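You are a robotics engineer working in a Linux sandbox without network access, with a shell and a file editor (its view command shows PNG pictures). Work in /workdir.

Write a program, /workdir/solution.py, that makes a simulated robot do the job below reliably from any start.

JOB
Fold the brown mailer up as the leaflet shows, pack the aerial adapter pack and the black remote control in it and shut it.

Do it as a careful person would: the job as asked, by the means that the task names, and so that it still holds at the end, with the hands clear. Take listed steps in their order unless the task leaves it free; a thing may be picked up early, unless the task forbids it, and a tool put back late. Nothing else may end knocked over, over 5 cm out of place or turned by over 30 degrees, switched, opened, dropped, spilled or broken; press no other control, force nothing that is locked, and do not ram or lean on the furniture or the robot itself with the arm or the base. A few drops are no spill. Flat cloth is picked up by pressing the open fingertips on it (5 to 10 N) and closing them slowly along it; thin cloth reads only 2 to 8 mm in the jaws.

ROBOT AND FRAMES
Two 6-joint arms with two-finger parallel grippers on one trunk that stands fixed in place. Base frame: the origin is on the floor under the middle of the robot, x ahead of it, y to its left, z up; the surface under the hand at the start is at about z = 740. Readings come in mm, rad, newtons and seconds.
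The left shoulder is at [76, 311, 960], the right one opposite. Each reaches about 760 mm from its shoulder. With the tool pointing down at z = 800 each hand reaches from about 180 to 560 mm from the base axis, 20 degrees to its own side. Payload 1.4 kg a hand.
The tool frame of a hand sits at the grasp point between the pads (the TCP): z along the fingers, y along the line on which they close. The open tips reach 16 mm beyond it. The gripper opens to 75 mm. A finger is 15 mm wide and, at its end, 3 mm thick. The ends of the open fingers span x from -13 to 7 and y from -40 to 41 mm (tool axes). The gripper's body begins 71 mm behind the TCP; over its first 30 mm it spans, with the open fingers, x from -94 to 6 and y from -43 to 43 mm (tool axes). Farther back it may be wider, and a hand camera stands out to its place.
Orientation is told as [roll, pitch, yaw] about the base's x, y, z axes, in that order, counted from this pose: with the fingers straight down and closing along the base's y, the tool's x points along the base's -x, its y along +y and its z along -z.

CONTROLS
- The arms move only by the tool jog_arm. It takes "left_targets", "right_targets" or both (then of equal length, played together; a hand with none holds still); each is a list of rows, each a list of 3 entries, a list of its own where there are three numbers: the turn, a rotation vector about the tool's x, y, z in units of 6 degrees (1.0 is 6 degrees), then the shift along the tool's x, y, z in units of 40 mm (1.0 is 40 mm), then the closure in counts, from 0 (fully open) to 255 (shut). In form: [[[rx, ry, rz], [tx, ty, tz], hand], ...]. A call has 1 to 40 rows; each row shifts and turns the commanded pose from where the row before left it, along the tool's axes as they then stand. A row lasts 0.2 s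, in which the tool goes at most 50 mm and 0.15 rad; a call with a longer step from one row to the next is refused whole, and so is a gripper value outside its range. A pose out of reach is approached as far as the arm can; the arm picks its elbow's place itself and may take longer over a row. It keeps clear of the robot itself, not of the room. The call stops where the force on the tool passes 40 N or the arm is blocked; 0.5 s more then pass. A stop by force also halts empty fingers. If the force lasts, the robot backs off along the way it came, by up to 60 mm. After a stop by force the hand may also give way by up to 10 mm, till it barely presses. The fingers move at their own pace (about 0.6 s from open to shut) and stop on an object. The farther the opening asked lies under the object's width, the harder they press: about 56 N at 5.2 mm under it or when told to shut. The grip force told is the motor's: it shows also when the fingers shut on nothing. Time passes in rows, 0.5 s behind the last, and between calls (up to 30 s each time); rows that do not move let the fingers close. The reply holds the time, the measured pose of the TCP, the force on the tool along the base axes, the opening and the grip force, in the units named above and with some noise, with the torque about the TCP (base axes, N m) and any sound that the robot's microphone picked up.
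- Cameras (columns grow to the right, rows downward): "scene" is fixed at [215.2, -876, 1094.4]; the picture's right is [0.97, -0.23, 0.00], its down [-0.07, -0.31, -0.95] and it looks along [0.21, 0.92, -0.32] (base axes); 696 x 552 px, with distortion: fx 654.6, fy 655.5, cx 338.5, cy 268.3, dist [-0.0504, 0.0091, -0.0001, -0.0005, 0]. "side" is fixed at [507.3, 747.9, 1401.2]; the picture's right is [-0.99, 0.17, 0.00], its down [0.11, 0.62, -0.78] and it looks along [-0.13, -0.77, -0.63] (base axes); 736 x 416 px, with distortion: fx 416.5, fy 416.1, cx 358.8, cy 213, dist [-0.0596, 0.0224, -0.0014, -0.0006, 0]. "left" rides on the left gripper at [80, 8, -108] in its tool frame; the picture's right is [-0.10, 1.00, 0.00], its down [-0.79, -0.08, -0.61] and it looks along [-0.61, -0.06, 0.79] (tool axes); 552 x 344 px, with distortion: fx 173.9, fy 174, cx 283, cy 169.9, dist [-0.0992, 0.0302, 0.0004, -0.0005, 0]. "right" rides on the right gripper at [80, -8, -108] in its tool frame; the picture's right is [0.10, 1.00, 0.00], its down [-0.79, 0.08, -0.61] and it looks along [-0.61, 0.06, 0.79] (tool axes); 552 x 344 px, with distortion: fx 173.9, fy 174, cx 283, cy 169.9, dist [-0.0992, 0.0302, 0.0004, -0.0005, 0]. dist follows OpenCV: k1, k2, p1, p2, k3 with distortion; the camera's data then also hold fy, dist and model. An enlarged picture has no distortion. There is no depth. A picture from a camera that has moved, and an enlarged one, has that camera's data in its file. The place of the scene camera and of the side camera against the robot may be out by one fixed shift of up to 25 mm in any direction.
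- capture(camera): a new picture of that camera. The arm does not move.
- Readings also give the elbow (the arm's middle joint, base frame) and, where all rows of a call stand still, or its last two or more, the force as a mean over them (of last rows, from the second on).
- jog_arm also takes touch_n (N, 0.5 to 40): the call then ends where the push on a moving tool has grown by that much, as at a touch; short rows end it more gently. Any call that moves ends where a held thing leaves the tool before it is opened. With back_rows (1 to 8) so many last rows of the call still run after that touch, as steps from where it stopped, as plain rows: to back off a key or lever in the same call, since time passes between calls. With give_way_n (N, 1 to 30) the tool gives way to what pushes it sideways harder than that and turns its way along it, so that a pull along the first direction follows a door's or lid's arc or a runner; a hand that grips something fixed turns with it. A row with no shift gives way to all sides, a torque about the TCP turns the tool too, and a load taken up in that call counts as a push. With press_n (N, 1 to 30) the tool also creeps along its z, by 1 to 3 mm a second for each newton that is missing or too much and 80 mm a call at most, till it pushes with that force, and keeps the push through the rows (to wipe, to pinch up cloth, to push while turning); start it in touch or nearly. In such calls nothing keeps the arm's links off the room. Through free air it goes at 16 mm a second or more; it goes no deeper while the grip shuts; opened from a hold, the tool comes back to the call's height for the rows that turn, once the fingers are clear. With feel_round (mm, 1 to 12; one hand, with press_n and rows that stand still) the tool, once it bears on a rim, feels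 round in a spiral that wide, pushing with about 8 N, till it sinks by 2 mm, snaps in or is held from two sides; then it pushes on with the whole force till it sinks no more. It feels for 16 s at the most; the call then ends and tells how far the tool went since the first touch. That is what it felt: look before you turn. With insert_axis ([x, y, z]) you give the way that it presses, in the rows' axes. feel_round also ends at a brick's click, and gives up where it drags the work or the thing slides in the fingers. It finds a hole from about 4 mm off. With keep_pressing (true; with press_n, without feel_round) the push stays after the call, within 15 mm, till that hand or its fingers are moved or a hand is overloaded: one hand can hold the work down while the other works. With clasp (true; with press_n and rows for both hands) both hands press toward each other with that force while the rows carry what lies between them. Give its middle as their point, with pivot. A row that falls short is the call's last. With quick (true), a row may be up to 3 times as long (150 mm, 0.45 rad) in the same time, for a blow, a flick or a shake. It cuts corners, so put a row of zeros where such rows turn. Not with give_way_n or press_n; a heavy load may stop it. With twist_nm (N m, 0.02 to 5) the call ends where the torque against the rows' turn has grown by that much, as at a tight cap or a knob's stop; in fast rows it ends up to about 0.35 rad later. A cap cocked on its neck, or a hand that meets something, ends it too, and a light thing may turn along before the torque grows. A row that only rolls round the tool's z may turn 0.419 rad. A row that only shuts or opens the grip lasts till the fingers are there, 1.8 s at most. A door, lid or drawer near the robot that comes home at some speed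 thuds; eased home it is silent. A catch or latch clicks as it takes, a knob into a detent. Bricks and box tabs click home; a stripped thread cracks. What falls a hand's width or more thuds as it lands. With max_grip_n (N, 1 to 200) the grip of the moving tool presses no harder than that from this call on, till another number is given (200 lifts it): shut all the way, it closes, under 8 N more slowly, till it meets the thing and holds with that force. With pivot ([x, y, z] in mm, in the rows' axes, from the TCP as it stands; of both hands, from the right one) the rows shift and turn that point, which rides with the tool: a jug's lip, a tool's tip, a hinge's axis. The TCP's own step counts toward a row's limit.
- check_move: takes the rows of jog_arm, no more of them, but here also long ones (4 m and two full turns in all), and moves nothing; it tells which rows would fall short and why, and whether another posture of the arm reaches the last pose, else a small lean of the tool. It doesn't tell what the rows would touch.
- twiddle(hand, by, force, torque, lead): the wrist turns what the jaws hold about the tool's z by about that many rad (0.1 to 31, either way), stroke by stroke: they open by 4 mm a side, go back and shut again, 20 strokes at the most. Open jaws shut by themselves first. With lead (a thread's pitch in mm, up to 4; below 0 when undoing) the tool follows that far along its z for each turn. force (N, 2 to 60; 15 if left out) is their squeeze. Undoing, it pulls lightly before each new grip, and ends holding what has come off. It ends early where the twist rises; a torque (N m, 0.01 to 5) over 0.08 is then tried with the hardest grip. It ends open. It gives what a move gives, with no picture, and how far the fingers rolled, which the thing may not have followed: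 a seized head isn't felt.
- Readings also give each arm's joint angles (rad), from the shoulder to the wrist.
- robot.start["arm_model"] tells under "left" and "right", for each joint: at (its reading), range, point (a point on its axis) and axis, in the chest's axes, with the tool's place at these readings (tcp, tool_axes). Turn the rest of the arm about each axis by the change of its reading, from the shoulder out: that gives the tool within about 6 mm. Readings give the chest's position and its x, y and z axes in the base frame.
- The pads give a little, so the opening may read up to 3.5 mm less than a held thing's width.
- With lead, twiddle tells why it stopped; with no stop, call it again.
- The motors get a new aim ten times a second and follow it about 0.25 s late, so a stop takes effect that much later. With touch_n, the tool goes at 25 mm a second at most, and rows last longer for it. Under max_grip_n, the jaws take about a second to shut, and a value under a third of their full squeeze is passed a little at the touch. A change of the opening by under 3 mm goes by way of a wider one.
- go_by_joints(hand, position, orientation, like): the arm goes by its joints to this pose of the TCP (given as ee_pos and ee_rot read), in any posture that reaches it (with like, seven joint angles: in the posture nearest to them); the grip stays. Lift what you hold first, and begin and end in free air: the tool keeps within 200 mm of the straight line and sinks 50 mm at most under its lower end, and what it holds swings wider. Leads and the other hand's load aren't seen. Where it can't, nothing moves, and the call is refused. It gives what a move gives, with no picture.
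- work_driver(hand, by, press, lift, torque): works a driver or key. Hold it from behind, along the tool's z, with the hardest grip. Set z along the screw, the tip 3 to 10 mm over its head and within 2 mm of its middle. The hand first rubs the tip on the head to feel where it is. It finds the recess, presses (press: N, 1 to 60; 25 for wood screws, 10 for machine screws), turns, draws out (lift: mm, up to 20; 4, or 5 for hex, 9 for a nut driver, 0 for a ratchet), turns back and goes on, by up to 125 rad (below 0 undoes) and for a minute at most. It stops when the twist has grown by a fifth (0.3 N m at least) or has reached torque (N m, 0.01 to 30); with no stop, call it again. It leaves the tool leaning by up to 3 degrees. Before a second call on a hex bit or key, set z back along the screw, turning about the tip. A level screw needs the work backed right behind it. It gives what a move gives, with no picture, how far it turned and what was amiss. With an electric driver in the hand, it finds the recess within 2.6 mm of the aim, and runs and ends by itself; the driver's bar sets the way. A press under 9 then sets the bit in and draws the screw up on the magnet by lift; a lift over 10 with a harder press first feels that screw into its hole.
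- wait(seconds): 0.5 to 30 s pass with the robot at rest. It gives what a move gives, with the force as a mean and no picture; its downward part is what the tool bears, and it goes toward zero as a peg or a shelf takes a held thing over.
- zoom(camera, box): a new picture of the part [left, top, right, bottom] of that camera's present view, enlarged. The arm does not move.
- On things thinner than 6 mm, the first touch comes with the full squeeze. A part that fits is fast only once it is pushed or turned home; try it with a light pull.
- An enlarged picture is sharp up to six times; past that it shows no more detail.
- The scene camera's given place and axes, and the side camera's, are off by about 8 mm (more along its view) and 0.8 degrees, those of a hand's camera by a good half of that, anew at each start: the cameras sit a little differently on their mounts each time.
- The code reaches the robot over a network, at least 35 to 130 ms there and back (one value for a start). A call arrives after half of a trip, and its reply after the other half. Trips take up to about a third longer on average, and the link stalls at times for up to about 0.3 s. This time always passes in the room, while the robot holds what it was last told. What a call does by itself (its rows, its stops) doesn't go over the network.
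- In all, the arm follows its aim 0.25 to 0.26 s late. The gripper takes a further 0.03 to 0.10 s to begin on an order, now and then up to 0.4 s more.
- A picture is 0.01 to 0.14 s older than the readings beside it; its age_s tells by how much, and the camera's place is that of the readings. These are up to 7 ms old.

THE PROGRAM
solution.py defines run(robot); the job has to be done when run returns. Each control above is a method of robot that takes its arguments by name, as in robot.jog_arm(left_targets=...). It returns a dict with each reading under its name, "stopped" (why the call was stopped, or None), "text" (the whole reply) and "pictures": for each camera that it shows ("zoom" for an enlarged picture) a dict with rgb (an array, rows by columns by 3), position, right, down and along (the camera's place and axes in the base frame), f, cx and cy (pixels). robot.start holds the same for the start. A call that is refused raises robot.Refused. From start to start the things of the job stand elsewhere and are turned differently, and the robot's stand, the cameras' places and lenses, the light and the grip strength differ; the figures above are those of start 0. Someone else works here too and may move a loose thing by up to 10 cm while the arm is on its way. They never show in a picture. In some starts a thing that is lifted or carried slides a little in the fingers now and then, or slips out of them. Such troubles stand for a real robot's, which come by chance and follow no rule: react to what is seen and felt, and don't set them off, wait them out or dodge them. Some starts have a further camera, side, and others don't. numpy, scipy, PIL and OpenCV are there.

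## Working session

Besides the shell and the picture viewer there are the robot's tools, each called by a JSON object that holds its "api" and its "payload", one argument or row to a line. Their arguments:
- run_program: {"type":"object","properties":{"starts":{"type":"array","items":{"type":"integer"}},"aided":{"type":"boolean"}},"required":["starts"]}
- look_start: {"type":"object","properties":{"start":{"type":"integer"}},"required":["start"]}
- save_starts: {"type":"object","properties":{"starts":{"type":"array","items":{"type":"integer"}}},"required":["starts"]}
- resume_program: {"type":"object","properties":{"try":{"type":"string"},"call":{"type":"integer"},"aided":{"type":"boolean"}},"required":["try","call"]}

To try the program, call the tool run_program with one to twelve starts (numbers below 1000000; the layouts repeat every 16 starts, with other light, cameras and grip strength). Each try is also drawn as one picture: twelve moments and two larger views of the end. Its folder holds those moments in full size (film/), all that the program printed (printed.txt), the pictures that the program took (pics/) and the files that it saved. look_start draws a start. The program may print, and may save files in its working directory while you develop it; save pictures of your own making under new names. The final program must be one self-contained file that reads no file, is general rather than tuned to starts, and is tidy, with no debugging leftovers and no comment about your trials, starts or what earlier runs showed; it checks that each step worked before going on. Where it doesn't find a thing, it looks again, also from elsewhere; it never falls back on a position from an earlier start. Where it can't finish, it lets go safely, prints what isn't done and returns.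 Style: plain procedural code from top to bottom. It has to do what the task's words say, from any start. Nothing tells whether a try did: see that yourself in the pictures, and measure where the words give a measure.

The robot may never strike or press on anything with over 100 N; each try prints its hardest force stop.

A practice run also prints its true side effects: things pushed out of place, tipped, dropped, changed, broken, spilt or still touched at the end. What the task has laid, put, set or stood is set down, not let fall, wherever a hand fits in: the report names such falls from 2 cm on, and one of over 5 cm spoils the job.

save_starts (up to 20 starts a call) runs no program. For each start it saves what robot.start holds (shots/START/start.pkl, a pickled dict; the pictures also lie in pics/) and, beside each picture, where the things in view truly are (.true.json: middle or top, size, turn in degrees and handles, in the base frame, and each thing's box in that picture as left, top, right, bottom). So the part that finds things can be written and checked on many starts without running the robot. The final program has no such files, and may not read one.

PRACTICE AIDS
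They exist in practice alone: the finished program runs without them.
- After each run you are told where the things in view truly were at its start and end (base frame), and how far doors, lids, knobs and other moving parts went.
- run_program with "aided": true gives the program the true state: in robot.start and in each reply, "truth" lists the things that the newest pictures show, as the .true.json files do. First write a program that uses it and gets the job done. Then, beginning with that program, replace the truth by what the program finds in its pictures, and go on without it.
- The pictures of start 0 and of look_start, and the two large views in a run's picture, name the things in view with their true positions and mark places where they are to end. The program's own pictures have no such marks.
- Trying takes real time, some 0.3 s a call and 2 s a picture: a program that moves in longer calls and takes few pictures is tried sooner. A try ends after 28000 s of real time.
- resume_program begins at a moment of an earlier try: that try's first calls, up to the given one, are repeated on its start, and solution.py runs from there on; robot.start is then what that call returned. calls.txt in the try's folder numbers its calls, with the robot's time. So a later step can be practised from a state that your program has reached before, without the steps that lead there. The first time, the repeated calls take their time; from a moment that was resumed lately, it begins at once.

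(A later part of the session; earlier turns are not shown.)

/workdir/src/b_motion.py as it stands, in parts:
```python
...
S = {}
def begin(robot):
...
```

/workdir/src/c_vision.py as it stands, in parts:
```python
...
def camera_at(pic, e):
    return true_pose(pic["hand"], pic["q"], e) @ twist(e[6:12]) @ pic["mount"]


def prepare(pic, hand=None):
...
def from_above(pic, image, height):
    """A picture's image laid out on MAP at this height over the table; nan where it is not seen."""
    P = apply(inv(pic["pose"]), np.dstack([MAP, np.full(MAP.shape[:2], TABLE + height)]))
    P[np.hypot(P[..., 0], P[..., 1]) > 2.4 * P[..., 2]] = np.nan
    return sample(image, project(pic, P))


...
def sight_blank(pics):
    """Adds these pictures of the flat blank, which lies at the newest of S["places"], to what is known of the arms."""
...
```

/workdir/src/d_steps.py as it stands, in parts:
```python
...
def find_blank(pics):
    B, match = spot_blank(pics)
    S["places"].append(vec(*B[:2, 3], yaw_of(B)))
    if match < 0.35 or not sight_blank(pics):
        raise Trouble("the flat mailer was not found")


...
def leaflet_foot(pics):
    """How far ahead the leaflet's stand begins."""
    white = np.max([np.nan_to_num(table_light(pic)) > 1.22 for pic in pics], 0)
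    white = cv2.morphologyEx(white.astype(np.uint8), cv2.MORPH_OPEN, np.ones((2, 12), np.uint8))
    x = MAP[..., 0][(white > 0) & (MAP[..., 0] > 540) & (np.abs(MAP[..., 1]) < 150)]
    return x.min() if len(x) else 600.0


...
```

```bash
cd /workdir && cat src/c_vision.py
```

```text
# ---------------------------------------------------------------- seeing


def camera_pose(pic):
    R = np.array([pic["right"], pic["down"], pic["along"]], float).T
    return frame(Rotation.from_matrix(R).as_matrix(), pic["position"])


def project(pic, P):
    """Pixels of points given in the camera's own frame; nan for those that it cannot see."""
    z = np.where(P[..., 2] > 15, P[..., 2], np.nan)
    x, y = P[..., 0] / z, P[..., 1] / z
    if "dist" in pic:
        k1, k2, p1, p2, k3 = pic["dist"]
        r2 = x * x + y * y
        g = 1 + r2 * (k1 + r2 * (k2 + r2 * k3))
        x, y = x * g + 2 * p1 * x * y + p2 * (r2 + 2 * x * x), y * g + p1 * (r2 + 2 * y * y) + 2 * p2 * x * y
    return np.stack([pic["cx"] + pic["f"] * x, pic["cy"] + pic.get("fy", pic["f"]) * y], -1)


def rays(pic, px):
    """Directions, in the camera's frame, of pixels."""
    K = np.array([[pic["f"], 0, pic["cx"]], [0, pic.get("fy", pic["f"]), pic["cy"]], [0, 0, 1.0]])
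    stop = (cv2.TERM_CRITERIA_COUNT, 30, 0)
    xy = cv2.undistortPointsIter(np.asarray(px, float).reshape(-1, 1, 2), K,
                                 np.array(pic.get("dist", np.zeros(5)), float), None, None, stop)[:, 0]
    return np.c_[xy, np.ones(len(xy))]


def sample(image, px):
    px = np.nan_to_num(px, nan=-1e4).clip(-1e4, 1e4).astype(np.float32)
    flat = px.reshape(-1, 2)
    pad = np.zeros((-len(flat) % 1000, 2), np.float32)
    grid = np.vstack([flat, pad]).reshape(-1, 1000, 2)
    out = cv2.remap(image, grid, None, cv2.INTER_LINEAR, borderMode=cv2.BORDER_CONSTANT, borderValue=(np.nan,) * 4)
    return out.reshape((-1,) + image.shape[2:])[:len(flat)].reshape(px.shape[:-1] + image.shape[2:])


def outline_points(polygon, spacing):
    """Points along a polygon's sides, with the outward direction at each."""
    P = np.array(polygon, float)
    Q = np.roll(P, -1, 0)
    turn = np.sign(np.sum(P[:, 0] * Q[:, 1] - P[:, 1] * Q[:, 0]))
    points, normals = [], []
    for a, b in zip(P, Q):
        length = np.linalg.norm(b - a)
        n = int(round(length / spacing))
        for i in range(n):
            points.append(a + (b - a) * (i + 0.5) / n)
            normals.append(turn * vec(b[1] - a[1], a[0] - b[0]) / length)
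    return np.array(points).reshape(-1, 2), np.array(normals).reshape(-1, 2)


def in_polygon(polygon, P):
    A = np.array(polygon, float)
    B = np.roll(A, -1, 0)
    x, y = P[..., 0, None], P[..., 1, None]
    dy = np.where(B[:, 1] == A[:, 1], 1e-9, B[:, 1] - A[:, 1])
    crossing = ((A[:, 1] > y) != (B[:, 1] > y)) & (x < A[:, 0] + (y - A[:, 1]) * (B[:, 0] - A[:, 0]) / dy)
    return crossing.sum(-1) % 2 == 1


def on_blank(P):
    return np.any([in_polygon(p[3], P) for p in PANELS.values()], 0)


def blank_edges(spacing=4.0):
    points, normals = [], []
    for _, _, _, polygon in PANELS.values():
        p, n = outline_points(polygon, spacing)
        free = ~on_blank(p + 1.0 * n)
        points.append(p[free])
        normals.append(n[free])
    for slot in SLOTS:
        p, n = outline_points(slot, spacing)
        points.append(p)
        normals.append(-n)
    p, n = np.vstack(points), np.vstack(normals)
    return np.c_[p, np.full(len(p), CARD)], np.c_[n, np.zeros(len(n))]


BLANK_EDGE, BLANK_NORMAL = blank_edges()


def hand_hulls(opening):
    """The gripper as convex pieces, in its tool frame."""
    hulls = [[(x, y, z) for x in (-94, 6) for y in (-43, 43) for z in (-92, -69)],
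             [(-44 + 33 * np.cos(a), 33 * np.sin(a), z) for a in np.arange(0, 6.2, 0.5) for z in (-92, -200)]]
    for s in (1, -1):
        hulls.append([(x, s * (opening / 2 + y), z) for z, fin, thick in ((16, -6, 3), (-54, -86, 24), (-71, -90, 24))
                      for x in (fin, 7) for y in (-0.5, thick)])
    return [np.array(h, float) for h in hulls]


def hidden_by_hands(pic):
    mask = np.zeros(pic["rgb"].shape[:2], np.uint8)
    view = inv(pic["pose"])
    for hand, (T, opening) in pic["hands"].items():
        hulls = hand_hulls(opening)
        if hand != pic["hand"]:
            hulls.append(np.array([(x, y, z) for x in (-14, 106) for y in (-24, 24) for z in (-138, -102)], float))
        for hull in hulls:
            edges = np.linspace(hull[:, None], hull[None], 5).reshape(-1, 3)
            P = apply(view @ T, edges)
            P = P[(P[:, 2] > 16) & (np.hypot(P[:, 0], P[:, 1]) < 2.6 * P[:, 2])]
            if len(P) > 2:
                cv2.fillConvexPoly(mask, cv2.convexHull(np.round(project(pic, P)).astype(np.int32)), 1)
    size = 7 if S["sightings"] else 25
    return cv2.dilate(mask, np.ones((size, size), np.uint8)) > 0


def camera_at(pic, e):
    return true_pose(pic["hand"], pic["q"], e) @ twist(e[6:12]) @ pic["mount"]


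def prepare(pic, hand=None):
    pic = dict(pic, hand=hand, hands={h: (where(h), S["last"][h + "_width"]) for h in HANDS})
    if hand:
        pic["q"] = read_joints(S["last"], hand)
        pic["mount"] = inv(forward(S["chain"][hand], pic["q"])[0]) @ camera_pose(pic)
    pic["pose"] = camera_at(pic, S["error"][hand]) if hand else camera_pose(pic)
    rgb = cv2.GaussianBlur(pic["rgb"].astype(np.float32), (0, 0), 0.6)
    hidden = hidden_by_hands(pic)
    warmth = np.log((rgb[..., 0] + 4) / (rgb[..., 2] + 4))
    grey = (np.abs(warmth - 0.03) < 0.17) & (rgb[..., 1] > 70) & ~hidden
    level = np.median(warmth[grey]) if grey.sum() > 2000 else 0.03
    pic["warmth"] = np.where(hidden, np.nan, warmth - level).astype(np.float32)
    pic["brown"] = np.where(hidden, np.nan, rgb[..., 0] - np.exp(level) * rgb[..., 2]).astype(np.float32)
    pic["light"] = np.where(hidden, np.nan, rgb.mean(-1)).astype(np.float32)
    return pic


def look(hand):
    return prepare(S["robot"].capture(camera=hand)["pictures"][hand], hand)


MAP_STEP = 4.0
MAP = np.stack(np.meshgrid(np.arange(40, 860, MAP_STEP), np.arange(-700, 700, MAP_STEP), indexing="ij"), -1)


def from_above(pic, image, height):
    """A picture's image laid out on MAP at this height over the table; nan where it is not seen."""
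    P = apply(inv(pic["pose"]), np.dstack([MAP, np.full(MAP.shape[:2], TABLE + height)]))
    P[np.hypot(P[..., 0], P[..., 1]) > 2.4 * P[..., 2]] = np.nan
    return sample(image, project(pic, P))


def flat_at(x, y, yaw):
    return frame(rot_z(yaw), (x, y, TABLE))


def spot_blank(pics):
    """The place of the flat blank, to a centimetre or two, and how well it matches there (0 to 1)."""
    votes = []
    for pic in pics:
        card = np.clip((pic["warmth"] - 0.21) / 0.1, -1, 1) * (pic["light"] > 45)
        votes.append(from_above(pic, card.astype(np.float32), CARD))
    votes = np.array(votes)
    vote = np.nansum(votes, 0) / np.maximum(1, np.isfinite(votes).sum(0))
    half = 80
    grid = np.stack(np.meshgrid(*2 * [np.arange(-half, half + 1) * MAP_STEP], indexing="ij"), -1)
    shape = on_blank(grid).astype(np.float32)
    shape = 2 * shape - cv2.dilate(shape, np.ones((13, 13), np.uint8))
    padded = np.pad(vote.astype(np.float32), half)
    best = (-1.0, None)
    for yaw in range(-180, 180, 3):
        turned = cv2.warpAffine(shape, cv2.getRotationMatrix2D((half, half), yaw, 1), shape.shape)
        score = cv2.matchTemplate(padded, turned, cv2.TM_CCORR) / np.abs(shape).sum()
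        i = np.unravel_index(score.argmax(), score.shape)
        if score[i] > best[0]:
            best = (score[i], flat_at(*MAP[i], yaw))
    return best[1], best[0]


def find_edges(pic, px, across, reach):
    """How far along `across` the nearest step from card to not card lies from each pixel; nan if none."""
    s = np.arange(-reach - 1, reach + 1.01, 0.25)
    profile = sample(pic["brown"], px[:, None] + s[None, :, None] * across[:, None])
    step = np.nan_to_num(profile[:, :-8] - profile[:, 8:])
    s = s[4:-4]
    k = (step * np.exp(-0.5 * (s / reach) ** 2)).argmax(1)
    found = (step[np.arange(len(k)), k] > 9) & (k > 0) & (k < len(s) - 1)
    return np.where(found, s[k], np.nan)


def edge_pixels(pic, view, points, normals, along):
    """The pixels of edge points, and the picture's direction across the edge, away from the card."""
    P = apply(view, points)
    P[np.hypot(P[:, 0], P[:, 1]) > 2.4 * P[:, 2]] = np.nan
    px = project(pic, P)
    t = project(pic, apply(view, points + 0.5 * along)) - px
    outward = project(pic, apply(view, points + 0.5 * normals)) - px
    across = np.c_[t[:, 1], -t[:, 0]] / (np.linalg.norm(t, axis=1)[:, None] + 1e-9)
    return px, across * np.sign((across * outward).sum(1))[:, None]


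def fit_camera(pic, B, reaches=(24, 24, 16, 16, 12, 8, 5, 3, 3, 2)):
    """The camera's pose in the frame of the flat blank, its covariance, and the share of edges that fit."""
    C = inv(B) @ pic["pose"]
    scale = vec(1, 1, 1, 0.004, 0.004, 0.004)
    along = np.cross((0, 0, 1.0), BLANK_NORMAL)
    for reach in reaches:
        px, across = edge_pixels(pic, inv(C), BLANK_EDGE, BLANK_NORMAL, along)
        seen = np.isfinite(sample(pic["brown"], px))
        miss = find_edges(pic, px, across, reach)
        ok = np.isfinite(miss)
        if ok.sum() < 40:
            return C, None, 0.0
        J = np.array([((project(pic, apply(inv(C @ twist(d)), BLANK_EDGE[ok])) - px[ok]) * across[ok]).sum(1)
                      for d in np.diag(0.1 * scale)]).T / 0.1
        J, miss, x = np.nan_to_num(J), miss[ok], np.zeros(6)
        for _ in range(6):
            weight = 1 / (1 + ((miss - J @ x) / max(0.5, reach / 5)) ** 2)
            H = J.T @ (J * weight[:, None]) + 0.02 * np.eye(6)
            x = np.linalg.solve(H, J.T @ (weight * miss))
        C = C @ twist(x * scale)
    return C, 4 * np.linalg.inv(H) * np.outer(scale, scale), (np.abs(miss) < 1).sum() / seen.sum()


def sight_blank(pics):
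    """Adds these pictures of the flat blank, which lies at the newest of S["places"], to what is known of the arms."""
    count = 0
    for pic in pics:
        pic["pose"] = camera_at(pic, S["error"][pic["hand"]])
        C, cov, share = fit_camera(pic, flat_at(*S["places"][-1]))
        pic["dbg"] = (C, share)
        if share > 0.5:
            cov = cov + np.diag(np.r_[3 * [0.6], 3 * [0.004]] ** 2)
            keep = {k: pic[k] for k in ("hand", "q", "mount")}
            S["sightings"].append((keep, len(S["places"]) - 1, C, np.linalg.inv(np.linalg.cholesky(cov))))
            count += 1
    if count:
        adjust()
    return count


ERROR_MEAN = np.r_[np.radians([0, -0.5, 0.8]), np.zeros(12)]
ERROR_SD = np.r_[np.radians([0.6, 0.3, 0.5, 3.0, 2.0, 3.0]), 6, 6, 6, np.radians([0.4, 0.4, 0.3]), 4, 4, 4]


def slope(f, x, step):
    y = f(x)
    return y, np.array([f(x + d) - y for d in np.diag(step)]).T / step


def adjust():
    """Fits the errors of both arms and the blank's places to all sightings."""
    x = np.r_[S["error"]["left"], S["error"]["right"], np.ravel(S["places"])]
    step = np.r_[ERROR_SD, 1, 1, 1] * 1e-3
    for _ in range(3):
        H, g = 1e-4 * np.eye(len(x)), np.zeros(len(x))
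        terms = []
        for i, hand in enumerate(HANDS):
            def prior(e):
                off = true_pose(hand, S["usual"][hand], e) - forward(S["chain"][hand], S["usual"][hand])[0]
                return (np.r_[e[:12], off[:3, 3]] - ERROR_MEAN) / ERROR_SD
            own = np.arange(15) + 15 * i
            terms.append((own, *slope(prior, x[own], step[:15]), 1.0))
        for pic, place, C, whiten in S["sightings"]:
            def miss(e):
                D = inv(flat_at(*e[15:]) @ C) @ camera_at(pic, e)
                return whiten @ np.r_[D[:3, 3], cv2.Rodrigues(D[:3, :3])[0][:, 0]]
            own = np.r_[np.arange(15) + 15 * HANDS.index(pic["hand"]), np.arange(3) + 30 + 3 * place]
            r, J = slope(miss, x[own], step)
            terms.append((own, r, J, (1 + r @ r / 20) ** -0.5))
        for own, r, J, weight in terms:
            H[np.ix_(own, own)] += weight * J.T @ J
            g[own] += weight * J.T @ r
        x = x - np.linalg.solve(H, g)
    S["error"] = {hand: x[15 * i:15 * i + 15] for i, hand in enumerate(HANDS)}
    S["places"] = list(x[30:].reshape(-1, 3))
    S["box"] = flat_at(*S["places"][-1])
    S["dbg"] = np.array([t[1] for t in terms[2:]])


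PLAIN = {"f": 100.0, "cx": 220.0, "cy": 140.0}
PLAIN_RAYS = np.dstack([*np.meshgrid((np.arange(440) - 220) / 100, (np.arange(280) - 140) / 100), np.ones((280, 440))])
PANEL_EDGES = {name: outline_points(panel[3], 4.0) for name, panel in PANELS.items()}


def silhouette(view, frames):
    """The mailer as the camera PLAIN would see it."""
    mask = np.zeros(PLAIN_RAYS.shape[:2], np.uint8)
    for name, T in frames.items():
        polygon = np.array(PANELS[name][3])
        P = apply(view @ T, np.c_[polygon, np.full(len(polygon), CARD / 2)])
        if P[:, 2].min() < 20:
            P = np.linspace(P, np.roll(P, -1, 0), 30, axis=1).reshape(-1, 3)
            P = P[P[:, 2] >= 20]
        if len(P) > 2:
            cv2.fillPoly(mask, [np.round(8 * project(PLAIN, P)).astype(np.int32)], 1, shift=3)
    return mask


def card_votes(pic):
    """For each pixel of PLAIN: above 0 where the picture shows card, below where it does not."""
    if "votes" not in pic:
        card = np.clip((pic["warmth"] - 0.21) / 0.1, -1, 1) * np.clip(pic["light"] / 30 - 0.3, 0, 1)
        votes = np.nan_to_num(sample(card.astype(np.float32), project(pic, 100 * PLAIN_RAYS)))
        pic["votes"] = (votes / np.linalg.norm(PLAIN_RAYS, axis=-1) ** 3).astype(np.float32)
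    return pic["votes"]


def overlap(pics, B, angles):
    frames = panel_frames(angles)
    return sum(float((card_votes(pic) * silhouette(inv(pic["pose"]) @ B, frames)).sum()) for pic in pics)


def search_mailer(pics, B, angles, ranges):
    """Moves the mailer and turns the creases in `ranges` till it covers the card in the pictures best."""
    angles = dict(angles)
    best = overlap(pics, B, angles)
    for size in (16, 8, 4):
        for name, (low, high) in ranges.items():
            tried = np.arange(low, high + 1, 8.0) if size == 16 else np.clip(angles.get(name, 0) + vec(-size, size) / 2, low, high)
            for angle in tried:
                score = overlap(pics, B, {**angles, name: angle})
                if score > best + 2:
                    best, angles[name] = score, angle
        for _ in range(8):
            shifts = [B @ frame(rot_z(s * d[2] * size / 3), s * size * vec(*d[:2], 0)) for d in np.eye(3) for s in (1, -1)]
            scores = [overlap(pics, C, angles) for C in shifts]
            if max(scores) < best + 2:
                break
            best, B = max(scores), shifts[int(np.argmax(scores))]
    return B, angles


def outline_seen(pic, view, frames):
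    """For each panel, the points of its edge that border on something else than card in this picture."""
    mask = silhouette(view, frames).astype(np.float32)
    out = {}
    for name, (points, normals) in PANEL_EDGES.items():
        V = view @ frames[name]
        face = CARD * (inv(V)[2, 3] > CARD / 2)
        points, normals = np.c_[points, np.full(len(points), face)], np.c_[normals, np.zeros(len(points))]
        along = np.cross((0, 0, 1.0), normals)
        plain, across = edge_pixels(PLAIN, V, points, normals, along)
        free = sample(mask, plain + 2.5 * across) < 0.2
        px, across = edge_pixels(pic, V, points, normals, along)
        free &= np.isfinite(sample(pic["brown"], px))
        if free.any():
            out[name] = (points[free], px[free], across[free])
    return out


def fit_mailer(pics, B, angles, free, reaches=(10, 8, 5, 3, 3, 2)):
    """Fits the mailer's place and the creases named in `free` to its outline. Also tells the share that fits."""
    sd = np.r_[20, 20, 8, np.full(len(free), 10.0), np.tile(np.r_[3 * [0.6], 3 * [0.004]], len(pics))]
    n = 3 + len(free)

    def state(x):
        x = x * sd
        now = {**angles, **{name: angles.get(name, 0.0) + d for name, d in zip(free, x[3:n])}}
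        return B @ frame(rot_z(x[2]), (*x[:2], 0)), now, [pic["pose"] @ twist(d) for pic, d in zip(pics, x[n:].reshape(-1, 6))]

    x, share = np.zeros(len(sd)), 0.0
    for reach in reaches:
        placed, now, cameras = state(x)
        frames = panel_frames(now)
        edges = [(i, name, *edge) for i, pic in enumerate(pics)
                 for name, edge in outline_seen(pic, inv(cameras[i]) @ placed, frames).items()]
        if not edges:
            break
        miss = np.concatenate([find_edges(pics[i], px, across, reach) for i, _, _, px, across in edges])

        def shifts(y):
            placed, now, cameras = state(y)
            frames, views = panel_frames(now), [inv(C) @ placed for C in cameras]
            return np.concatenate([((project(pics[i], apply(views[i] @ frames[name], points)) - px) * across).sum(1)
                                   for i, name, points, px, across in edges])
        ok = np.isfinite(miss)
        share = np.mean(np.abs(np.nan_to_num(miss, nan=9)) < 1.3)
        J, miss, d = np.nan_to_num(slope(shifts, x, np.full(len(x), 1e-3))[1][ok]), miss[ok], np.zeros(len(x))
        for _ in range(6):
            weight = 0.3 / (1 + ((miss - J @ d) / max(0.6, reach / 5)) ** 2)
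            H = J.T @ (J * weight[:, None]) + np.eye(len(x))
            d = np.linalg.solve(H, J.T @ (weight * miss) - x)
        x = x + d
    return (*state(x)[:2], share)
```

```bash
cd /workdir && cat src/d_steps.py w/dev.py w/e5.py w/build.sh w/col.py w/t2.py w/logs.sh w/out.sh w/mont.py
```

```text
# ---------------------------------------------------------------- finding and placing the blank

SURVEY = [(300, 330, 970, 0), (400, 170, 970, 0)]
GAUGING = [(330, 150, 820, 90), (380, 130, 810, 0, 60), (400, 110, 800, 0, 25, 0), (380, 110, 800, 90, 45)]


def must(why):
    if why:
        raise Trouble(f"a move was cut short: {why}")


def both_look(*pose):
    must(move({hand: [own_side(hand, *pose)] for hand in HANDS}, opening={hand: 75 for hand in HANDS}, rest=1))
    return [look(hand) for hand in HANDS]


def find_blank(pics):
    B, match = spot_blank(pics)
    S["places"].append(vec(*B[:2, 3], yaw_of(B)))
    if match < 0.35 or not sight_blank(pics):
        raise Trouble("the flat mailer was not found")


def survey():
    pics = both_look(*SURVEY[0]) + both_look(*SURVEY[1])
    find_blank(pics)
    for pose in GAUGING:
        sight_blank(both_look(*pose))
    for pic in pics:
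        pic["pose"] = camera_at(pic, S["error"][pic["hand"]])
    return pics


def table_light(pic):
    """The picture's brightness from above, as a multiple of the table's."""
    light, warmth = from_above(pic, pic["light"], 0), from_above(pic, pic["warmth"], 0)
    bare = (np.abs(warmth) < 0.08) & (np.abs(MAP[..., 0] - 430) < 150) & (np.abs(MAP[..., 1]) < 450)
    return light / np.median(light[bare]) if bare.sum() > 200 else light * np.nan


def leaflet_foot(pics):
    """How far ahead the leaflet's stand begins."""
    white = np.max([np.nan_to_num(table_light(pic)) > 1.22 for pic in pics], 0)
    white = cv2.morphologyEx(white.astype(np.uint8), cv2.MORPH_OPEN, np.ones((2, 12), np.uint8))
    x = MAP[..., 0][(white > 0) & (MAP[..., 0] > 540) & (np.abs(MAP[..., 1]) < 150)]
    return x.min() if len(x) else 600.0


def drag_path(A, B, far):
    """Places for the blank from A to B on which it stays short of x = far."""
    far = max(far, apply(A, BLANK_EDGE)[:, 0].max())
    path = []
    for t in np.linspace(0, 1, 25):
        T = blend(A @ frame(p=(0, 45, 0)), B @ frame(p=(0, 45, 0)), t) @ frame(p=(0, -45, 0))
        T[0, 3] -= max(0, apply(T, BLANK_EDGE)[:, 0].max() - far)
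        path.append(T)
    return path


def drag_grips(path):
    """Two points of the blank, as far apart as can be, that the hands can follow along the path."""
    grid = np.stack(np.meshgrid(np.arange(-210, 211, 15.0), np.arange(-105, 271, 15.0)), -1).reshape(-1, 2)
    ring = 16 * np.array([(np.cos(a), np.sin(a)) for a in np.arange(8) * np.pi / 4])
    grid = grid[on_blank(grid[:, None] + ring).all(1)]
    grid = np.c_[grid, np.zeros(len(grid))]
    tracks = np.array([apply(T, grid) for T in path])
    good = {}
    for hand in HANDS:
        reach = np.hypot(tracks[..., 0] - 76, tracks[..., 1] - 311 * SIDE[hand])
        good[hand] = np.flatnonzero(((tracks[..., 0] > 285) & (reach > 230) & (reach < 500)).all(0))
    if not len(good["left"]) or not len(good["right"]):
        return None
    apart = (tracks[:, good["left"], None, 1] - tracks[:, None, good["right"], 1]).min(0)
    i, j = np.unravel_index(apart.argmax(), apart.shape)
    return {"left": grid[good["left"][i]], "right": grid[good["right"][j]]} if apart[i, j] > 125 else None


def drag_blank(goal, far):
    """Slides the flat blank to its working place under the fingertips of both hands."""
    for _ in range(6):
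        d, a = gap(S["box"], goal)
        if d < 18 and a < 0.12:
            return
        path, grips = drag_path(S["box"], goal, far), None
        while len(path) > 2 and not (grips := drag_grips(path)):
            path = path[:-2]
        if not grips:
            break

        def tips(T, height, hand):
            x, y, z = apply(T, grips[hand])
            return own_side(hand, x, SIDE[hand] * y, z + height, 0, 20) @ frame(p=(0, 0, -16))
        must(move({hand: [tips(path[0], 50, hand)] for hand in HANDS}, opening={hand: 0 for hand in HANDS}))
        must(move({hand: [tips(path[0], 12, hand), tips(path[0], -12, hand)] + [tips(T, -12, hand) for T in path[::2]]
                   + [tips(path[-1], 40, hand)] for hand in HANDS}, mm=15))
        pics = both_look(350, 140, 900, 0)
        B = search_mailer(pics, path[-1], {}, {})[0]
        S["places"].append(vec(*B[:2, 3], yaw_of(B)))
        if not sight_blank(pics):
            find_blank(pics + both_look(*SURVEY[0]))
        note("dragged", path[-1])
    raise Trouble("the flat mailer could not be slid into place")

# ---- dev helpers
import pickle, time, os
np.set_printoptions(precision=1, suppress=True, linewidth=200)
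SHORT={'front wall':'front','back wall':'back','lid':'lid','tuck flap':'tuck'}
for a_,b_ in (('right','+'),('left','-')):
    SHORT.update({a_+' front ear':'front ear'+b_,a_+' back ear':'back ear'+b_,a_+' outer wall':'outer'+b_,a_+' wall top':'top'+b_,a_+' inner wall':'inner'+b_,a_+' lid wing':'wing'+b_})
def t_angles(r=None):
    r=r or S['last']
    return {SHORT[t['name'][13:]]:t['now'] for t in r.get('truth',[]) if 'now' in t}
def t_box(r=None):
    r=r or S['last']
    for t in r.get('truth',[]):
        if t['name']=='brown mailer': return frame(rot_z(t['yaw']),[t['centre'][0],t['centre'][1],740]),t
    return None,None
def snap(cam='scene',r=190,c=(0,20,40)):
    p=S['robot'].start['pictures'].get(cam) or S['fixed'][cam]
    x=project(p,apply(inv(camera_pose(p))@S['box'],[c]))[0]
    d=np.linalg.norm(apply(S['box'],c)-p['position']);k=r*p['f']/d
    H,W=p['rgb'].shape[:2]
    b=[int(max(0,x[0]-k)),int(max(0,x[1]-k*H/W)),int(min(W,x[0]+k)),int(min(H,x[1]+k*H/W))]
    return S['robot'].zoom(camera=cam,box=b)['pictures']['zoom']
class Counted:
    def __init__(s,robot,n=0): s.r=robot;s.n=n;s.start=robot.start;s.Refused=robot.Refused
    def __getattr__(s,k):
        def f(**a):
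            s.n+=1
            return getattr(s.r,k)(**a)
        return f
def mark(name):
    pickle.dump(({k:v for k,v in S.items() if k!='robot'},S['robot'].n,S['robot'].start),open(f'mark_{name}.pkl','wb'))
    say(f'MARK {name} call {S["robot"].n}')
def restore(robot,run,name):
    import glob
    d,n,start=pickle.load(open(glob.glob(f'/workdir/runs/{run}*/mark_{name}.pkl')[0],'rb'))
    S.clear();S.update(d);S['robot']=Counted(robot,n);S['robot'].start=start
    return S['robot']
LOG=[]
def note(t,want=None):
    r=S['last'];B=S['box'];o=f"{t} t={r['time_s']:.0f}"
    if r['stopped']:o+=' STOP '+str(r['stopped'])[:90]
    for k,v in r.items():
        if 'out of reach' in k or 'sound' in k or 'hear' in k: o+=f' [{k[:25]}: {v}]'
    for h in HANDS:
        w=inv(B)@where(h)
        o+=f" {h[0].upper()}{np.round(apply(w,(0,0,16))).astype(int)}F{np.round(np.array(r[h+'_wrist_force'])@B[:3,:3]).astype(int)}w{r[h+'_width']:.0f}".replace('  ',' ').replace('[ ','[')
    b,t=t_box()
    if t:
        D=inv(B)@b
        o+=f" off{D[0,3]:.0f},{D[1,3]:.0f},{yaw_of(D):.0f},z{t['centre'][2]-741:.0f},t{t.get('tilt')} "+' '.join(f"{k.replace(' ear','E')}={v:.0f}" for k,v in sorted(t_angles().items()) if abs(v)>2.5)
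    if want is not None: D=inv(want)@B;o+=f" vs wanted {D[0,3]:.0f},{D[1,3]:.0f},{yaw_of(D):.0f}"
    with open('log.txt','a') as f: f.write(o+'\n')
def say(*a):
    with open('log.txt','a') as f: print(*a,file=f)
def run(robot):
    robot=Counted(robot);begin(robot)
    pics=survey();foot=leaflet_foot(pics);say('foot',foot);note('start')
    s=1 if S['box'][1,1]>0 else -1
    drag_blank(flat_at(min(400,foot-250),-83*s,90*s-90),foot-20)
    mark('placed')
#!/bin/bash
# usage: build.sh main.py   -> solution.py = src/[a-y]_*.py + main
cd /workdir; cat src/[a-y]_*.py "$@" > solution.py; python3 -m py_compile solution.py && echo built
# offline clearance / reach helper
import pickle,sys,glob
for f in sorted(glob.glob('/workdir/src/[a-y]_*.py')): exec(open(f).read())
exec(open('/workdir/w/dev.py').read())
class R0: start=pickle.load(open('/workdir/shots/15/start.pkl','rb'))
begin(R0)
def boxpts(x,y,z,d=6):
    g=np.array(np.meshgrid(*[np.linspace(a,b,max(2,int(abs(b-a)/d)+1)) for a,b in (x,y,z)])).reshape(3,-1).T
    return g
def hand_parts(w):
    P={}
    for s,n in ((1,'f+'),(-1,'f-')):
        pts=[]
        for z in np.r_[16:-57:-3,-57:-72:-5]:
            t=np.interp(-z,[-16,12,54,71],[3,7.5,26,26]);xf=np.interp(-z,[-16,57],[-5.5,-90])
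            for x in np.linspace(xf,6.5,max(3,int((6.5-xf)/4))):
                for y in (0,t/2,t): pts.append((x,s*(w/2+y),z))
        P[n]=np.array(pts)
    P['body']=boxpts((-94,6),(-43,43),(-92,-71))
    a=np.radians(np.arange(0,360,15))
    P['cyl']=np.array([(-44+31*np.cos(t),31*np.sin(t),z) for t in a for z in range(-195,-91,8)])
    P['cam']=np.vstack([boxpts((68,106),(-22,22),(-138,-102)),boxpts((-14,70),(-6,6),(-128,-114))])
    return P
def seg_dist(poly,P):
    A=np.array(poly,float);B=np.roll(A,-1,0);d=B-A
    t=np.clip(((P[:,None]-A)*d).sum(-1)/(d*d).sum(-1),0,1)
    return np.linalg.norm(P[:,None]-A-t[...,None]*d,axis=-1).min(1)
def clear(T,w,angles,lim=8,skip=()):
    """T in the box frame"""
    F=panel_frames(angles);out={}
    for pn,pts in hand_parts(w).items():
        W=apply(T,pts)
        if W[:,2].min()<lim and 'table' not in skip: out[pn+'/table']=round(W[:,2].min(),1)
        for n,(_,_,_,poly) in PANELS.items():
            if n in skip: continue
            L=apply(inv(F[n]),W);h=np.abs(L[:,2]-1.5)-1.5;m=h<lim
            if not m.any(): continue
            L=L[m];h=h[m];ins=in_polygon(poly,L[:,:2]);e=seg_dist(poly,L[:,:2])
            d=np.where(ins,h,np.hypot(np.maximum(h,0),e))
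            pen=ins&(h<1.5)
            v=-e[pen].max() if pen.any() and (L[ins,2].min()<0 and L[ins,2].max()>3) else d.min()
            if v<lim: out[pn+'/'+n]=round(float(v),1)
    return out
def hh(Tl,wl,Tr,wr):
    from scipy.spatial import cKDTree
    a=apply(Tl,np.vstack(list(hand_parts(wl).values())));b=apply(Tr,np.vstack(list(hand_parts(wr).values())))
    return round(cKDTree(a).query(b)[0].min())
def tp(p,yaw=0,lean=0,toward=0,pt=(0,0,16)):
    T=tool([0,0,0],yaw,lean,toward); T[:3,3]=np.array(p,float)-T[:3,:3]@np.array(pt,float)
    return T
def reach(hand,T,x0s=(310,360,420),y0=0):
    o=[]
    for x0 in x0s:
        W=frame(rot_z(-90),[x0,y0,740])@T;ch=S['chain'][hand];best=None
        for q6 in (0,1.5,-1.5):
            q=S['q'][hand].copy();q[5]=q6;q[0]=np.arctan2(W[1,3]-ch['point'][0][1],W[0,3]-76);q[4]=np.pi/2
            q,m=inverse(ch,W,q)
            mar=np.degrees(np.minimum(q-ch['range'][:,0],ch['range'][:,1]-q))
            if best is None or (round(m,1),-mar.min())<best[0]: best=((round(m,1),-mar.min()),mar.argmin()+1)
        pts=apply(W,np.vstack(list(hand_parts(0).values())))
        o.append(f"{x0}:"+(f"miss{best[0][0]:.0f}" if best[0][0]>.5 else f"{-best[0][1]:.0f}")+f"(j{best[1]}) x{pts[:,0].min():.0f}..{pts[:,0].max():.0f}")
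    return ' '.join(o)
def draw(items,angles,views=((0,0),(90,0),(0,90),(35,30)),sc=1.1,size=460):
    F=panel_frames(angles);ims=[]
    for az,el in views:
        a,e=np.radians([az,el]);r=vec(np.cos(a),np.sin(a),0);f=vec(-np.sin(a)*np.cos(e),np.cos(a)*np.cos(e),-np.sin(e));up=np.cross(r,f)
        pj=lambda P:np.c_[size/2+sc*P@r,size*(.8-.3*np.sin(e))-sc*P@up].astype(np.int32)
        im=np.full((size,size,3),255,'u1')
        for T,w in items:
            for n,p in hand_parts(w).items():
                ov=im.copy();cv2.fillConvexPoly(ov,cv2.convexHull(pj(apply(T,p if n!='cam' else p[p[:,0]>67]))),(120,120,120) if n[0]!='f' else (200,80,0));im=cv2.addWeighted(im,.55,ov,.45,0)
        for n,(_,_,_,poly) in PANELS.items():
            cv2.polylines(im,[pj(apply(F[n],np.c_[poly,np.full(len(poly),1.5)]))],True,(0,60,200),1,cv2.LINE_AA)
        ims.append(im)
    return np.hstack(ims)
def solve(hand,W):
    ch=S['chain'][hand];best=None
    for q6 in (0,1.5,-1.5):
        q=S['q'][hand].copy();q[5]=q6;q[0]=np.arctan2(W[1,3]-ch['point'][0][1],W[0,3]-76);q[4]=np.pi/2
        q,m=inverse(ch,W,q)
        mar=np.degrees(np.minimum(q-ch['range'][:,0],ch['range'][:,1]-q))
        k=(round(m,1),-mar.min())
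        if best is None or k<best[0]: best=(k,q,mar.argmin()+1)
    return best
def armclear(hand,B,T,angles):
    """joint margin, min x of hand, clearance of arm links (centre line distance) to panels"""
    k,q,j=solve(hand,B@T)
    _,P,_=forward(S['chain'][hand],q)
    pts=np.vstack([np.linspace(P[i],P[i+1],12) for i in (2,3,4)])
    W=apply(inv(B),pts);F=panel_frames(angles);best=(1e9,'')
    for n,(_,_,_,poly) in PANELS.items():
        L=apply(inv(F[n]),W);ins=in_polygon(poly,L[:,:2]);d=np.where(ins,abs(L[:,2]),np.hypot(L[:,2],seg_dist(poly,L[:,:2])))
        best=min(best,(round(d.min()),n))
    hp=apply(B@T,np.vstack(list(hand_parts(0).values())))
    return (f"miss{k[0]:.0f}" if k[0]>.5 else f"{-k[1]:.0f}")+f"(j{j}) x{hp[:,0].min():.0f} w{P[3:5,0].min():.0f} arm{best}"
def boxat(x,y,vdir): return frame(rot_z(vdir-90),[x,y,740])
exec(open('/workdir/w/col.py').read())
np.set_printoptions(precision=2)
ims=[]
for d in sorted(glob.glob('runs/014*')):
    data,st,lg_=pickle.load(open(d+'/cal.pkl','rb'))
    class R: start=st
    begin(R);t0=time.time()
    def pics(i):
        S['last']=data[i][0];return [prepare(p,h) for h,p in data[i][1].items()]
    P=pics(0)+pics(1)
    B,sc=spot_blank(P);T=t_box(st)[0]
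    S['places'].append(vec(*B[:2,3],yaw_of(B)))
    sight_blank(P)
    for i in (3,5,6,4):
        P=pics(i);n=sight_blank(P)
        print(i,n,S['places'][0]-[*T[:2,3],yaw_of(T)],round(time.time()-t0,1))
    # hold-out check
    for i in (2,7,8,9):
        for p in pics(i):
            C,cov,sh=fit_camera(p,S['box']);X=inv(p['pose'])@where(p['hand'])
            print('   holdout',i,p['hand'][0],(apply(S['box']@C@X,[0,0,16])-apply(where(p['hand']),[0,0,16])).round(1),end='')
        print()
    print('chi',np.sqrt((S['dbg']**2).mean(1)))
    row=[]
    for p in pics(0)+pics(1):
        rgb=p['rgb'].astype('f4');rgb[np.isnan(p['light'])]=np.nan
        row.append(np.nan_to_num(from_above(p,rgb,0))[::-1,::-1,::-1].astype('u1'))
    ims.append(np.hstack(row))
cv2.imwrite('w/m.png',cv2.resize(np.vstack(ims),None,fx=1.35,fy=1.35))
#!/bin/bash
n=$(ls -d /workdir/runs/* | tail -1 | sed 's/.*runs\///; s/_.*//')
for d in /workdir/runs/${1:-$n}_*; do echo "== $d"; cat $d/log.txt | cut -c1-${2:-230}; done
#!/bin/bash
# usage: out.sh [cols] [W] [glob]: montage of the newest run
d=$(ls -d /workdir/runs/* | tail -1); cd $d; date; echo $d
python3 /workdir/w/mont.py ${1:-3} ${2:-500} $(ls pics/${3:-*zoom.png})
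import sys,cv2,numpy as np,os
def mont(files,out,cols=3,W=640):
    ims=[]
    for f in files:
        im=cv2.imread(f); im=cv2.resize(im,(W,int(im.shape[0]*W/im.shape[1])),interpolation=cv2.INTER_AREA)
        cv2.putText(im,os.path.basename(f)[:-4],(5,18),0,0.55,(0,255,255),1); ims.append(im)
    rows=[]
    for i in range(0,len(ims),cols):
        r=ims[i:i+cols];H=max(x.shape[0] for x in r)
        r=[np.pad(x,((0,H-x.shape[0]),(0,0),(0,0))) for x in r]
        while len(r)<cols:r.append(np.zeros_like(r[0]))
        rows.append(np.hstack(r))
    cv2.imwrite(out,np.vstack(rows))
if __name__=='__main__':
    mont(sys.argv[3:],'/workdir/w/m.png',int(sys.argv[1]),int(sys.argv[2]))
```

View /workdir/start0/pics/000_scene.png

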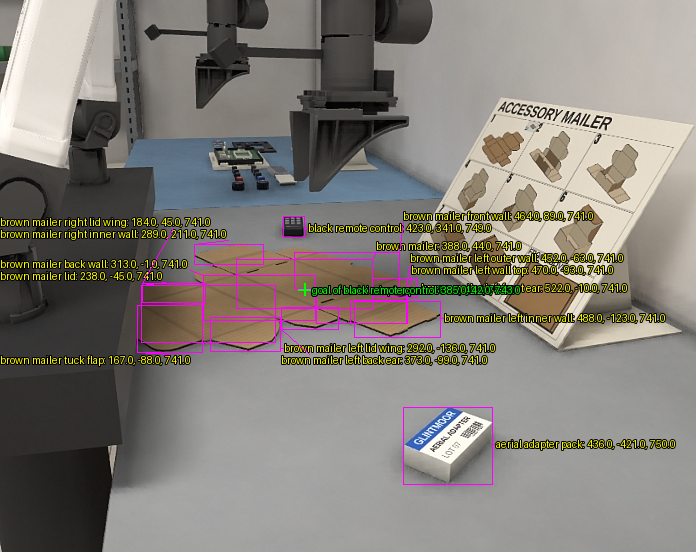

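View /workdir/start0/pics/000_side.png

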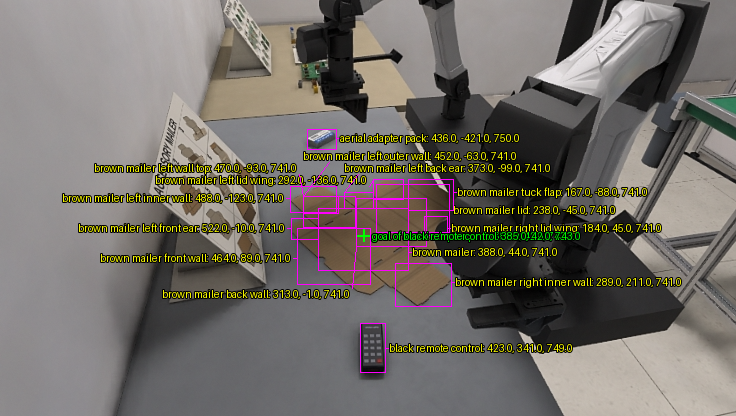

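```bash
cd /workdir && ls runs; ls runs/002*/pics runs/003*/pics | head -60; ls w/*.png; cat shots/0/pics/000_scene.true.json | head -c 3000
```

```text
002_start0
003_start15
004_start0
005_start13
006_start13
007_start15
008_start15
009_start15
010_start15
011_start15
012_start15
013_start15
014_start11
014_start14
014_start6
014_start8
015_start13
015_start3
015_start8
runs/002_start0/pics:
000_left.json
000_left.png
000_right.json
000_right.png
000_scene.json
000_scene.png
000_side.json
000_side.png
001_zoom.json
001_zoom.png
002_zoom.json
002_zoom.png
003_zoom.json
003_zoom.png
004_zoom.json
004_zoom.png
005_zoom.json
005_zoom.png
006_zoom.json
006_zoom.png

runs/003_start15/pics:
000_left.json
000_left.png
000_right.json
000_right.png
000_scene.json
000_scene.png
000_side.json
000_side.png
001_zoom.json
001_zoom.png
002_zoom.json
002_zoom.png
003_zoom.json
003_zoom.png
004_zoom.json
004_zoom.png
005_zoom.json
005_zoom.png
006_zoom.json
006_zoom.png
007_zoom.json
007_zoom.png
008_zoom.json
008_zoom.png
009_zoom.json
009_zoom.png
w/all_scene.png
w/all_side.png
w/m.png
w/rect.png
{"time_s": 0.0, "things": [{"name": "brown mailer", "centre": [388.0, 44.0, 741.0], "size": [186.0, 113.0, 3.0], "yaw": 121.0, "tilt": 0, "foot_top_z": [740.0, 743.0], "box": [236, 259, 372, 308]}, {"name": "aerial adapter pack", "centre": [436.0, -421.0, 750.0], "size": [80.0, 45.0, 20.0], "yaw": 39.0, "tilt": 0, "foot_top_z": [740.0, 760.0], "box": [403, 407, 492, 484]}, {"name": "brown mailer inside", "top": [385.0, 42.0, 743.0], "size": [142.0, 86.0], "yaw": 121.0}, {"name": "black remote control", "centre": [423.0, 341.0, 749.0], "size": [40.0, 92.0, 18.0], "yaw": -9.0, "tilt": 0, "foot_top_z": [740.0, 758.0], "box": [283, 216, 304, 237]}, {"name": "brown mailer left lid wing", "centre":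 [292.0, -136.0, 741.0], "handles": [[294.0, -161.0, 741.0]], "moves": "turns", "axis": [-0.86, -0.51, 0.0], "pivot": [282.0, -115.0, 741.0], "now": 0.0, "shut_open": [90.0, 0.0], "box": [210, 317, 280, 351]}, {"name": "brown mailer left back ear", "centre": [373.0, -99.0, 741.0], "handles": [[386.0, -114.0, 741.0]], "moves": "turns", "axis": [-0.86, -0.51, 0.0], "pivot": [358.0, -79.0, 741.0], "now": 0.0, "shut_open": [90.0, 0.0], "box": [281, 307, 338, 329]}, {"name": "brown mailer left inner wall", "centre": [488.0, -123.0, 741.0], "handles": [[500.0, -143.0, 741.0]], "moves": "turns", "axis": [-0.86, -0.51, 0.0], "pivot": [472.0, -96.0, 741.0], "now": 0.0, "shut_open": [90.0, 0.0], "box": [354, 301, 440, 337]}, {"name": "brown mailer left wall top", "centre": [470.0, -93.0, 741.0], "moves": "turns", "axis": [-0.86, -0.51, 0.0], "pivot": [468.0, -90.0, 741.0], "now": 0.0, "shut_open": [90.0, 0.0], "box": [350, 300, 407, 323]}, {"name": "brown mailer left outer wall", "centre": [452.0, -63.0, 741.0], "moves": "turns", "axis": [-0.86, -0.51, 0.0], "pivot": [436.0, -36.0, 741.0], "now": -0.0, "shut_open": [90.0, 0.0], "box": [316, 288, 406, 323]}, {"name": "brown mailer lid", "centre": [238.0, -45.0, 741.0], "moves": "turns", "axis": [-0.51, 0.86, 0.0], "pivot": [286.0, -17.0, 741.0], "now": -0.0, "shut_open": [90.0, 0.0], "box": [141, 285, 275, 342]}, {"name": "brown mailer back wall", "centre": [313.0, -1.0, 741.0], "moves": "turns", "axis": [-0.51, 0.86, 0.0], "pivot": [340.0, 15.0, 741.0], "now": -0.0, "shut_open": [90.0, 0.0], "box": [203, 275, 315, 320]}, {"name": "brown mailer tuck flap", "centre": [167.0, -88.0, 741.0], "handles": [[150.0, -98.0, 741.0]], "moves": "turns", "axis": [-0.51, 0.86, 0.0], "pivot": [192.0, -73.0, 741.0], "now": -0.0, "shut_open": [90.0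, 0.0], "box": [137, 305, 202, 352]}, {"name": "brown mailer left front ear", "centre": [522.0, -10.0, 741.0], "handles": [[528.0, -29.0, 741.0]], "moves": "turns", "axis": [-0.86, -0.51, 0.0], "pivot": [511.0, 12.0, 741.0], "now": -0.0, "shut_open": [90.0, 0.0], "box": [372, 278, 417, 297]}, {"name": "brown mailer right inner wall", "centre": [289.0, 211.0, 741.0], "handles": [[277.0, 231.0, 741.0]], "moves": "turns", "axis": [0.86, 0.51, 0.0], "pivot": [305.0, 184.0, 741.0], "now": 0.0, "shu
```

```bash
cd /workdir && python3 w/mont.py 3 560 runs/002_start0/pics/00[1-6]_zoom.png; cat runs/015_start13/printed.txt | head -20; ls runs/015_start13 runs/015_start13/film
```

```text
Traceback (most recent call last):
  File "solution.py", line 849, in run
    drag_blank(flat_at(min(400,foot-250),-83*s,90*s-90),foot-20)
    ~~~~~~~~~~^^^^^^^^^^^^^^^^^^^^^^^^^^^^^^^^^^^^^^^^^^^^^^^^^^
  File "solution.py", line 773, in drag_blank
    while len(path) > 2 and not (grips := drag_grips(path)):
                                          ~~~~~~~~~~^^^^^^
  File "solution.py", line 761, in drag_grips
    apart = (tracks[:, good["left"], None, 1] - tracks[:, None, good["right"], 1]).min(0)
             ~~~~~~~~~~~~~~~~~~~~~~~~~~~~~~~~~^~~~~~~~~~~~~~~~~~~~~~~~~~~~~~~~~~~
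ValueError: operands could not be broadcast together with shapes (110,25,1) (25,1,74) 
runs/015_start13:
calls.txt
film
film.png
log.txt
pics
printed.txt
solution.py

runs/015_start13/film:
00_0s.png
01_0s.png
02_9s.png
03_9s.png
04_9s.png
05_9s.png
06_17s.png
07_17s.png
08_17s.png
09_17s.png
10_21s.png
11_21s.png
```

View /workdir/w/m.png

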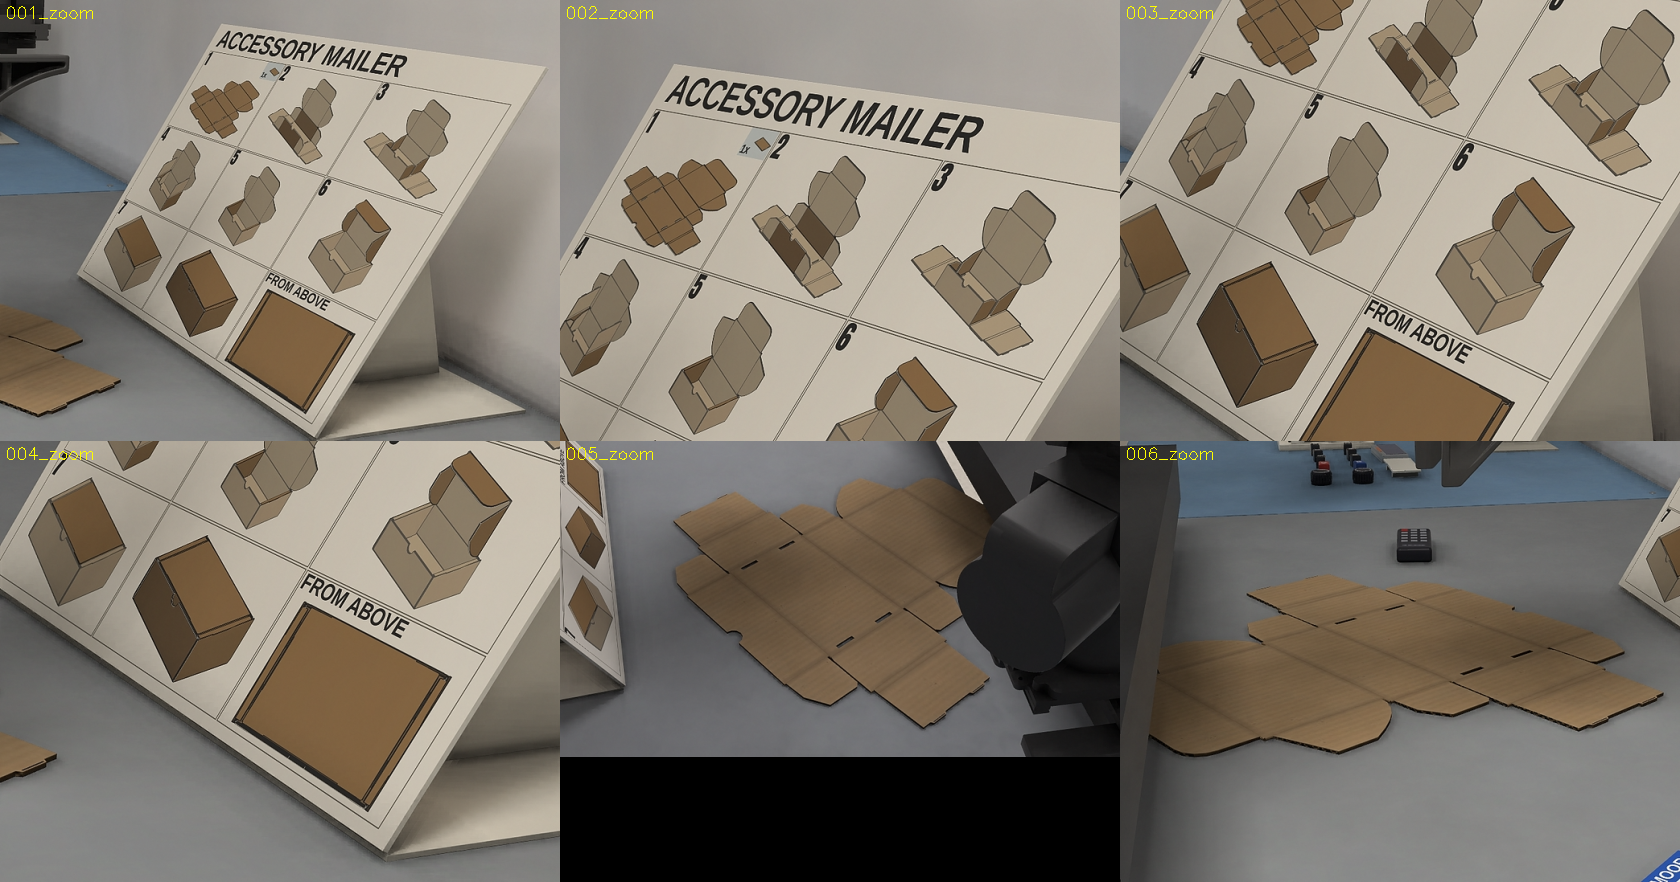

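```bash
cd /workdir && python3 - <<'E'
import re
p='src/d_steps.py';s=open(p).read()
s=s.replace('''    apart = (tracks[:, good["left"], None, 1] - tracks[:, None, good["right"], 1]).min(0)
''','''    y = tracks[..., 1]
    apart = (y[:, good["left"], None] - y[:, None, good["right"]]).min(0)
''')
open(p,'w').write(s)
E
cat > w/t4.py <<'E'
exec(open('/workdir/w/col.py').read())
ims=[]
for d in sorted(glob.glob('runs/014*')):
    data,st,lg_=pickle.load(open(d+'/cal.pkl','rb'))
    class R: start=st
    begin(R)
    def pics(i):
        S['last']=data[i][0];return [prepare(p,h) for h,p in data[i][1].items()]
    P=pics(0)+pics(1)
    find_blank(P)
    for i in (3,5,6,4): sight_blank(pics(i))
    for p in P: p['pose']=camera_at(p,S['error'][p['hand']])
    row=[]
    for p in P:
        rgb=p['rgb'].astype('f4');rgb[np.isnan(p['light'])]=np.nan
        row.append(np.nan_to_num(from_above(p,rgb,0))[::-1,::-1,::-1].astype('u1'))
    ims.append(np.hstack(row))
    print(d,leaflet_foot(P))
    pickle.dump((P,{k:v for k,v in S.items() if k!='robot'},st),open(f'w/sv_{d[14:]}.pkl','wb'))
cv2.imwrite('w/m.png',cv2.resize(np.vstack(ims),None,fx=1.25,fy=1.25))
E
python3 w/t4.py
```

```text
runs/014_start11 768.0
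runs/014_start14 692.0
runs/014_start6 656.0
runs/014_start8 768.0
```

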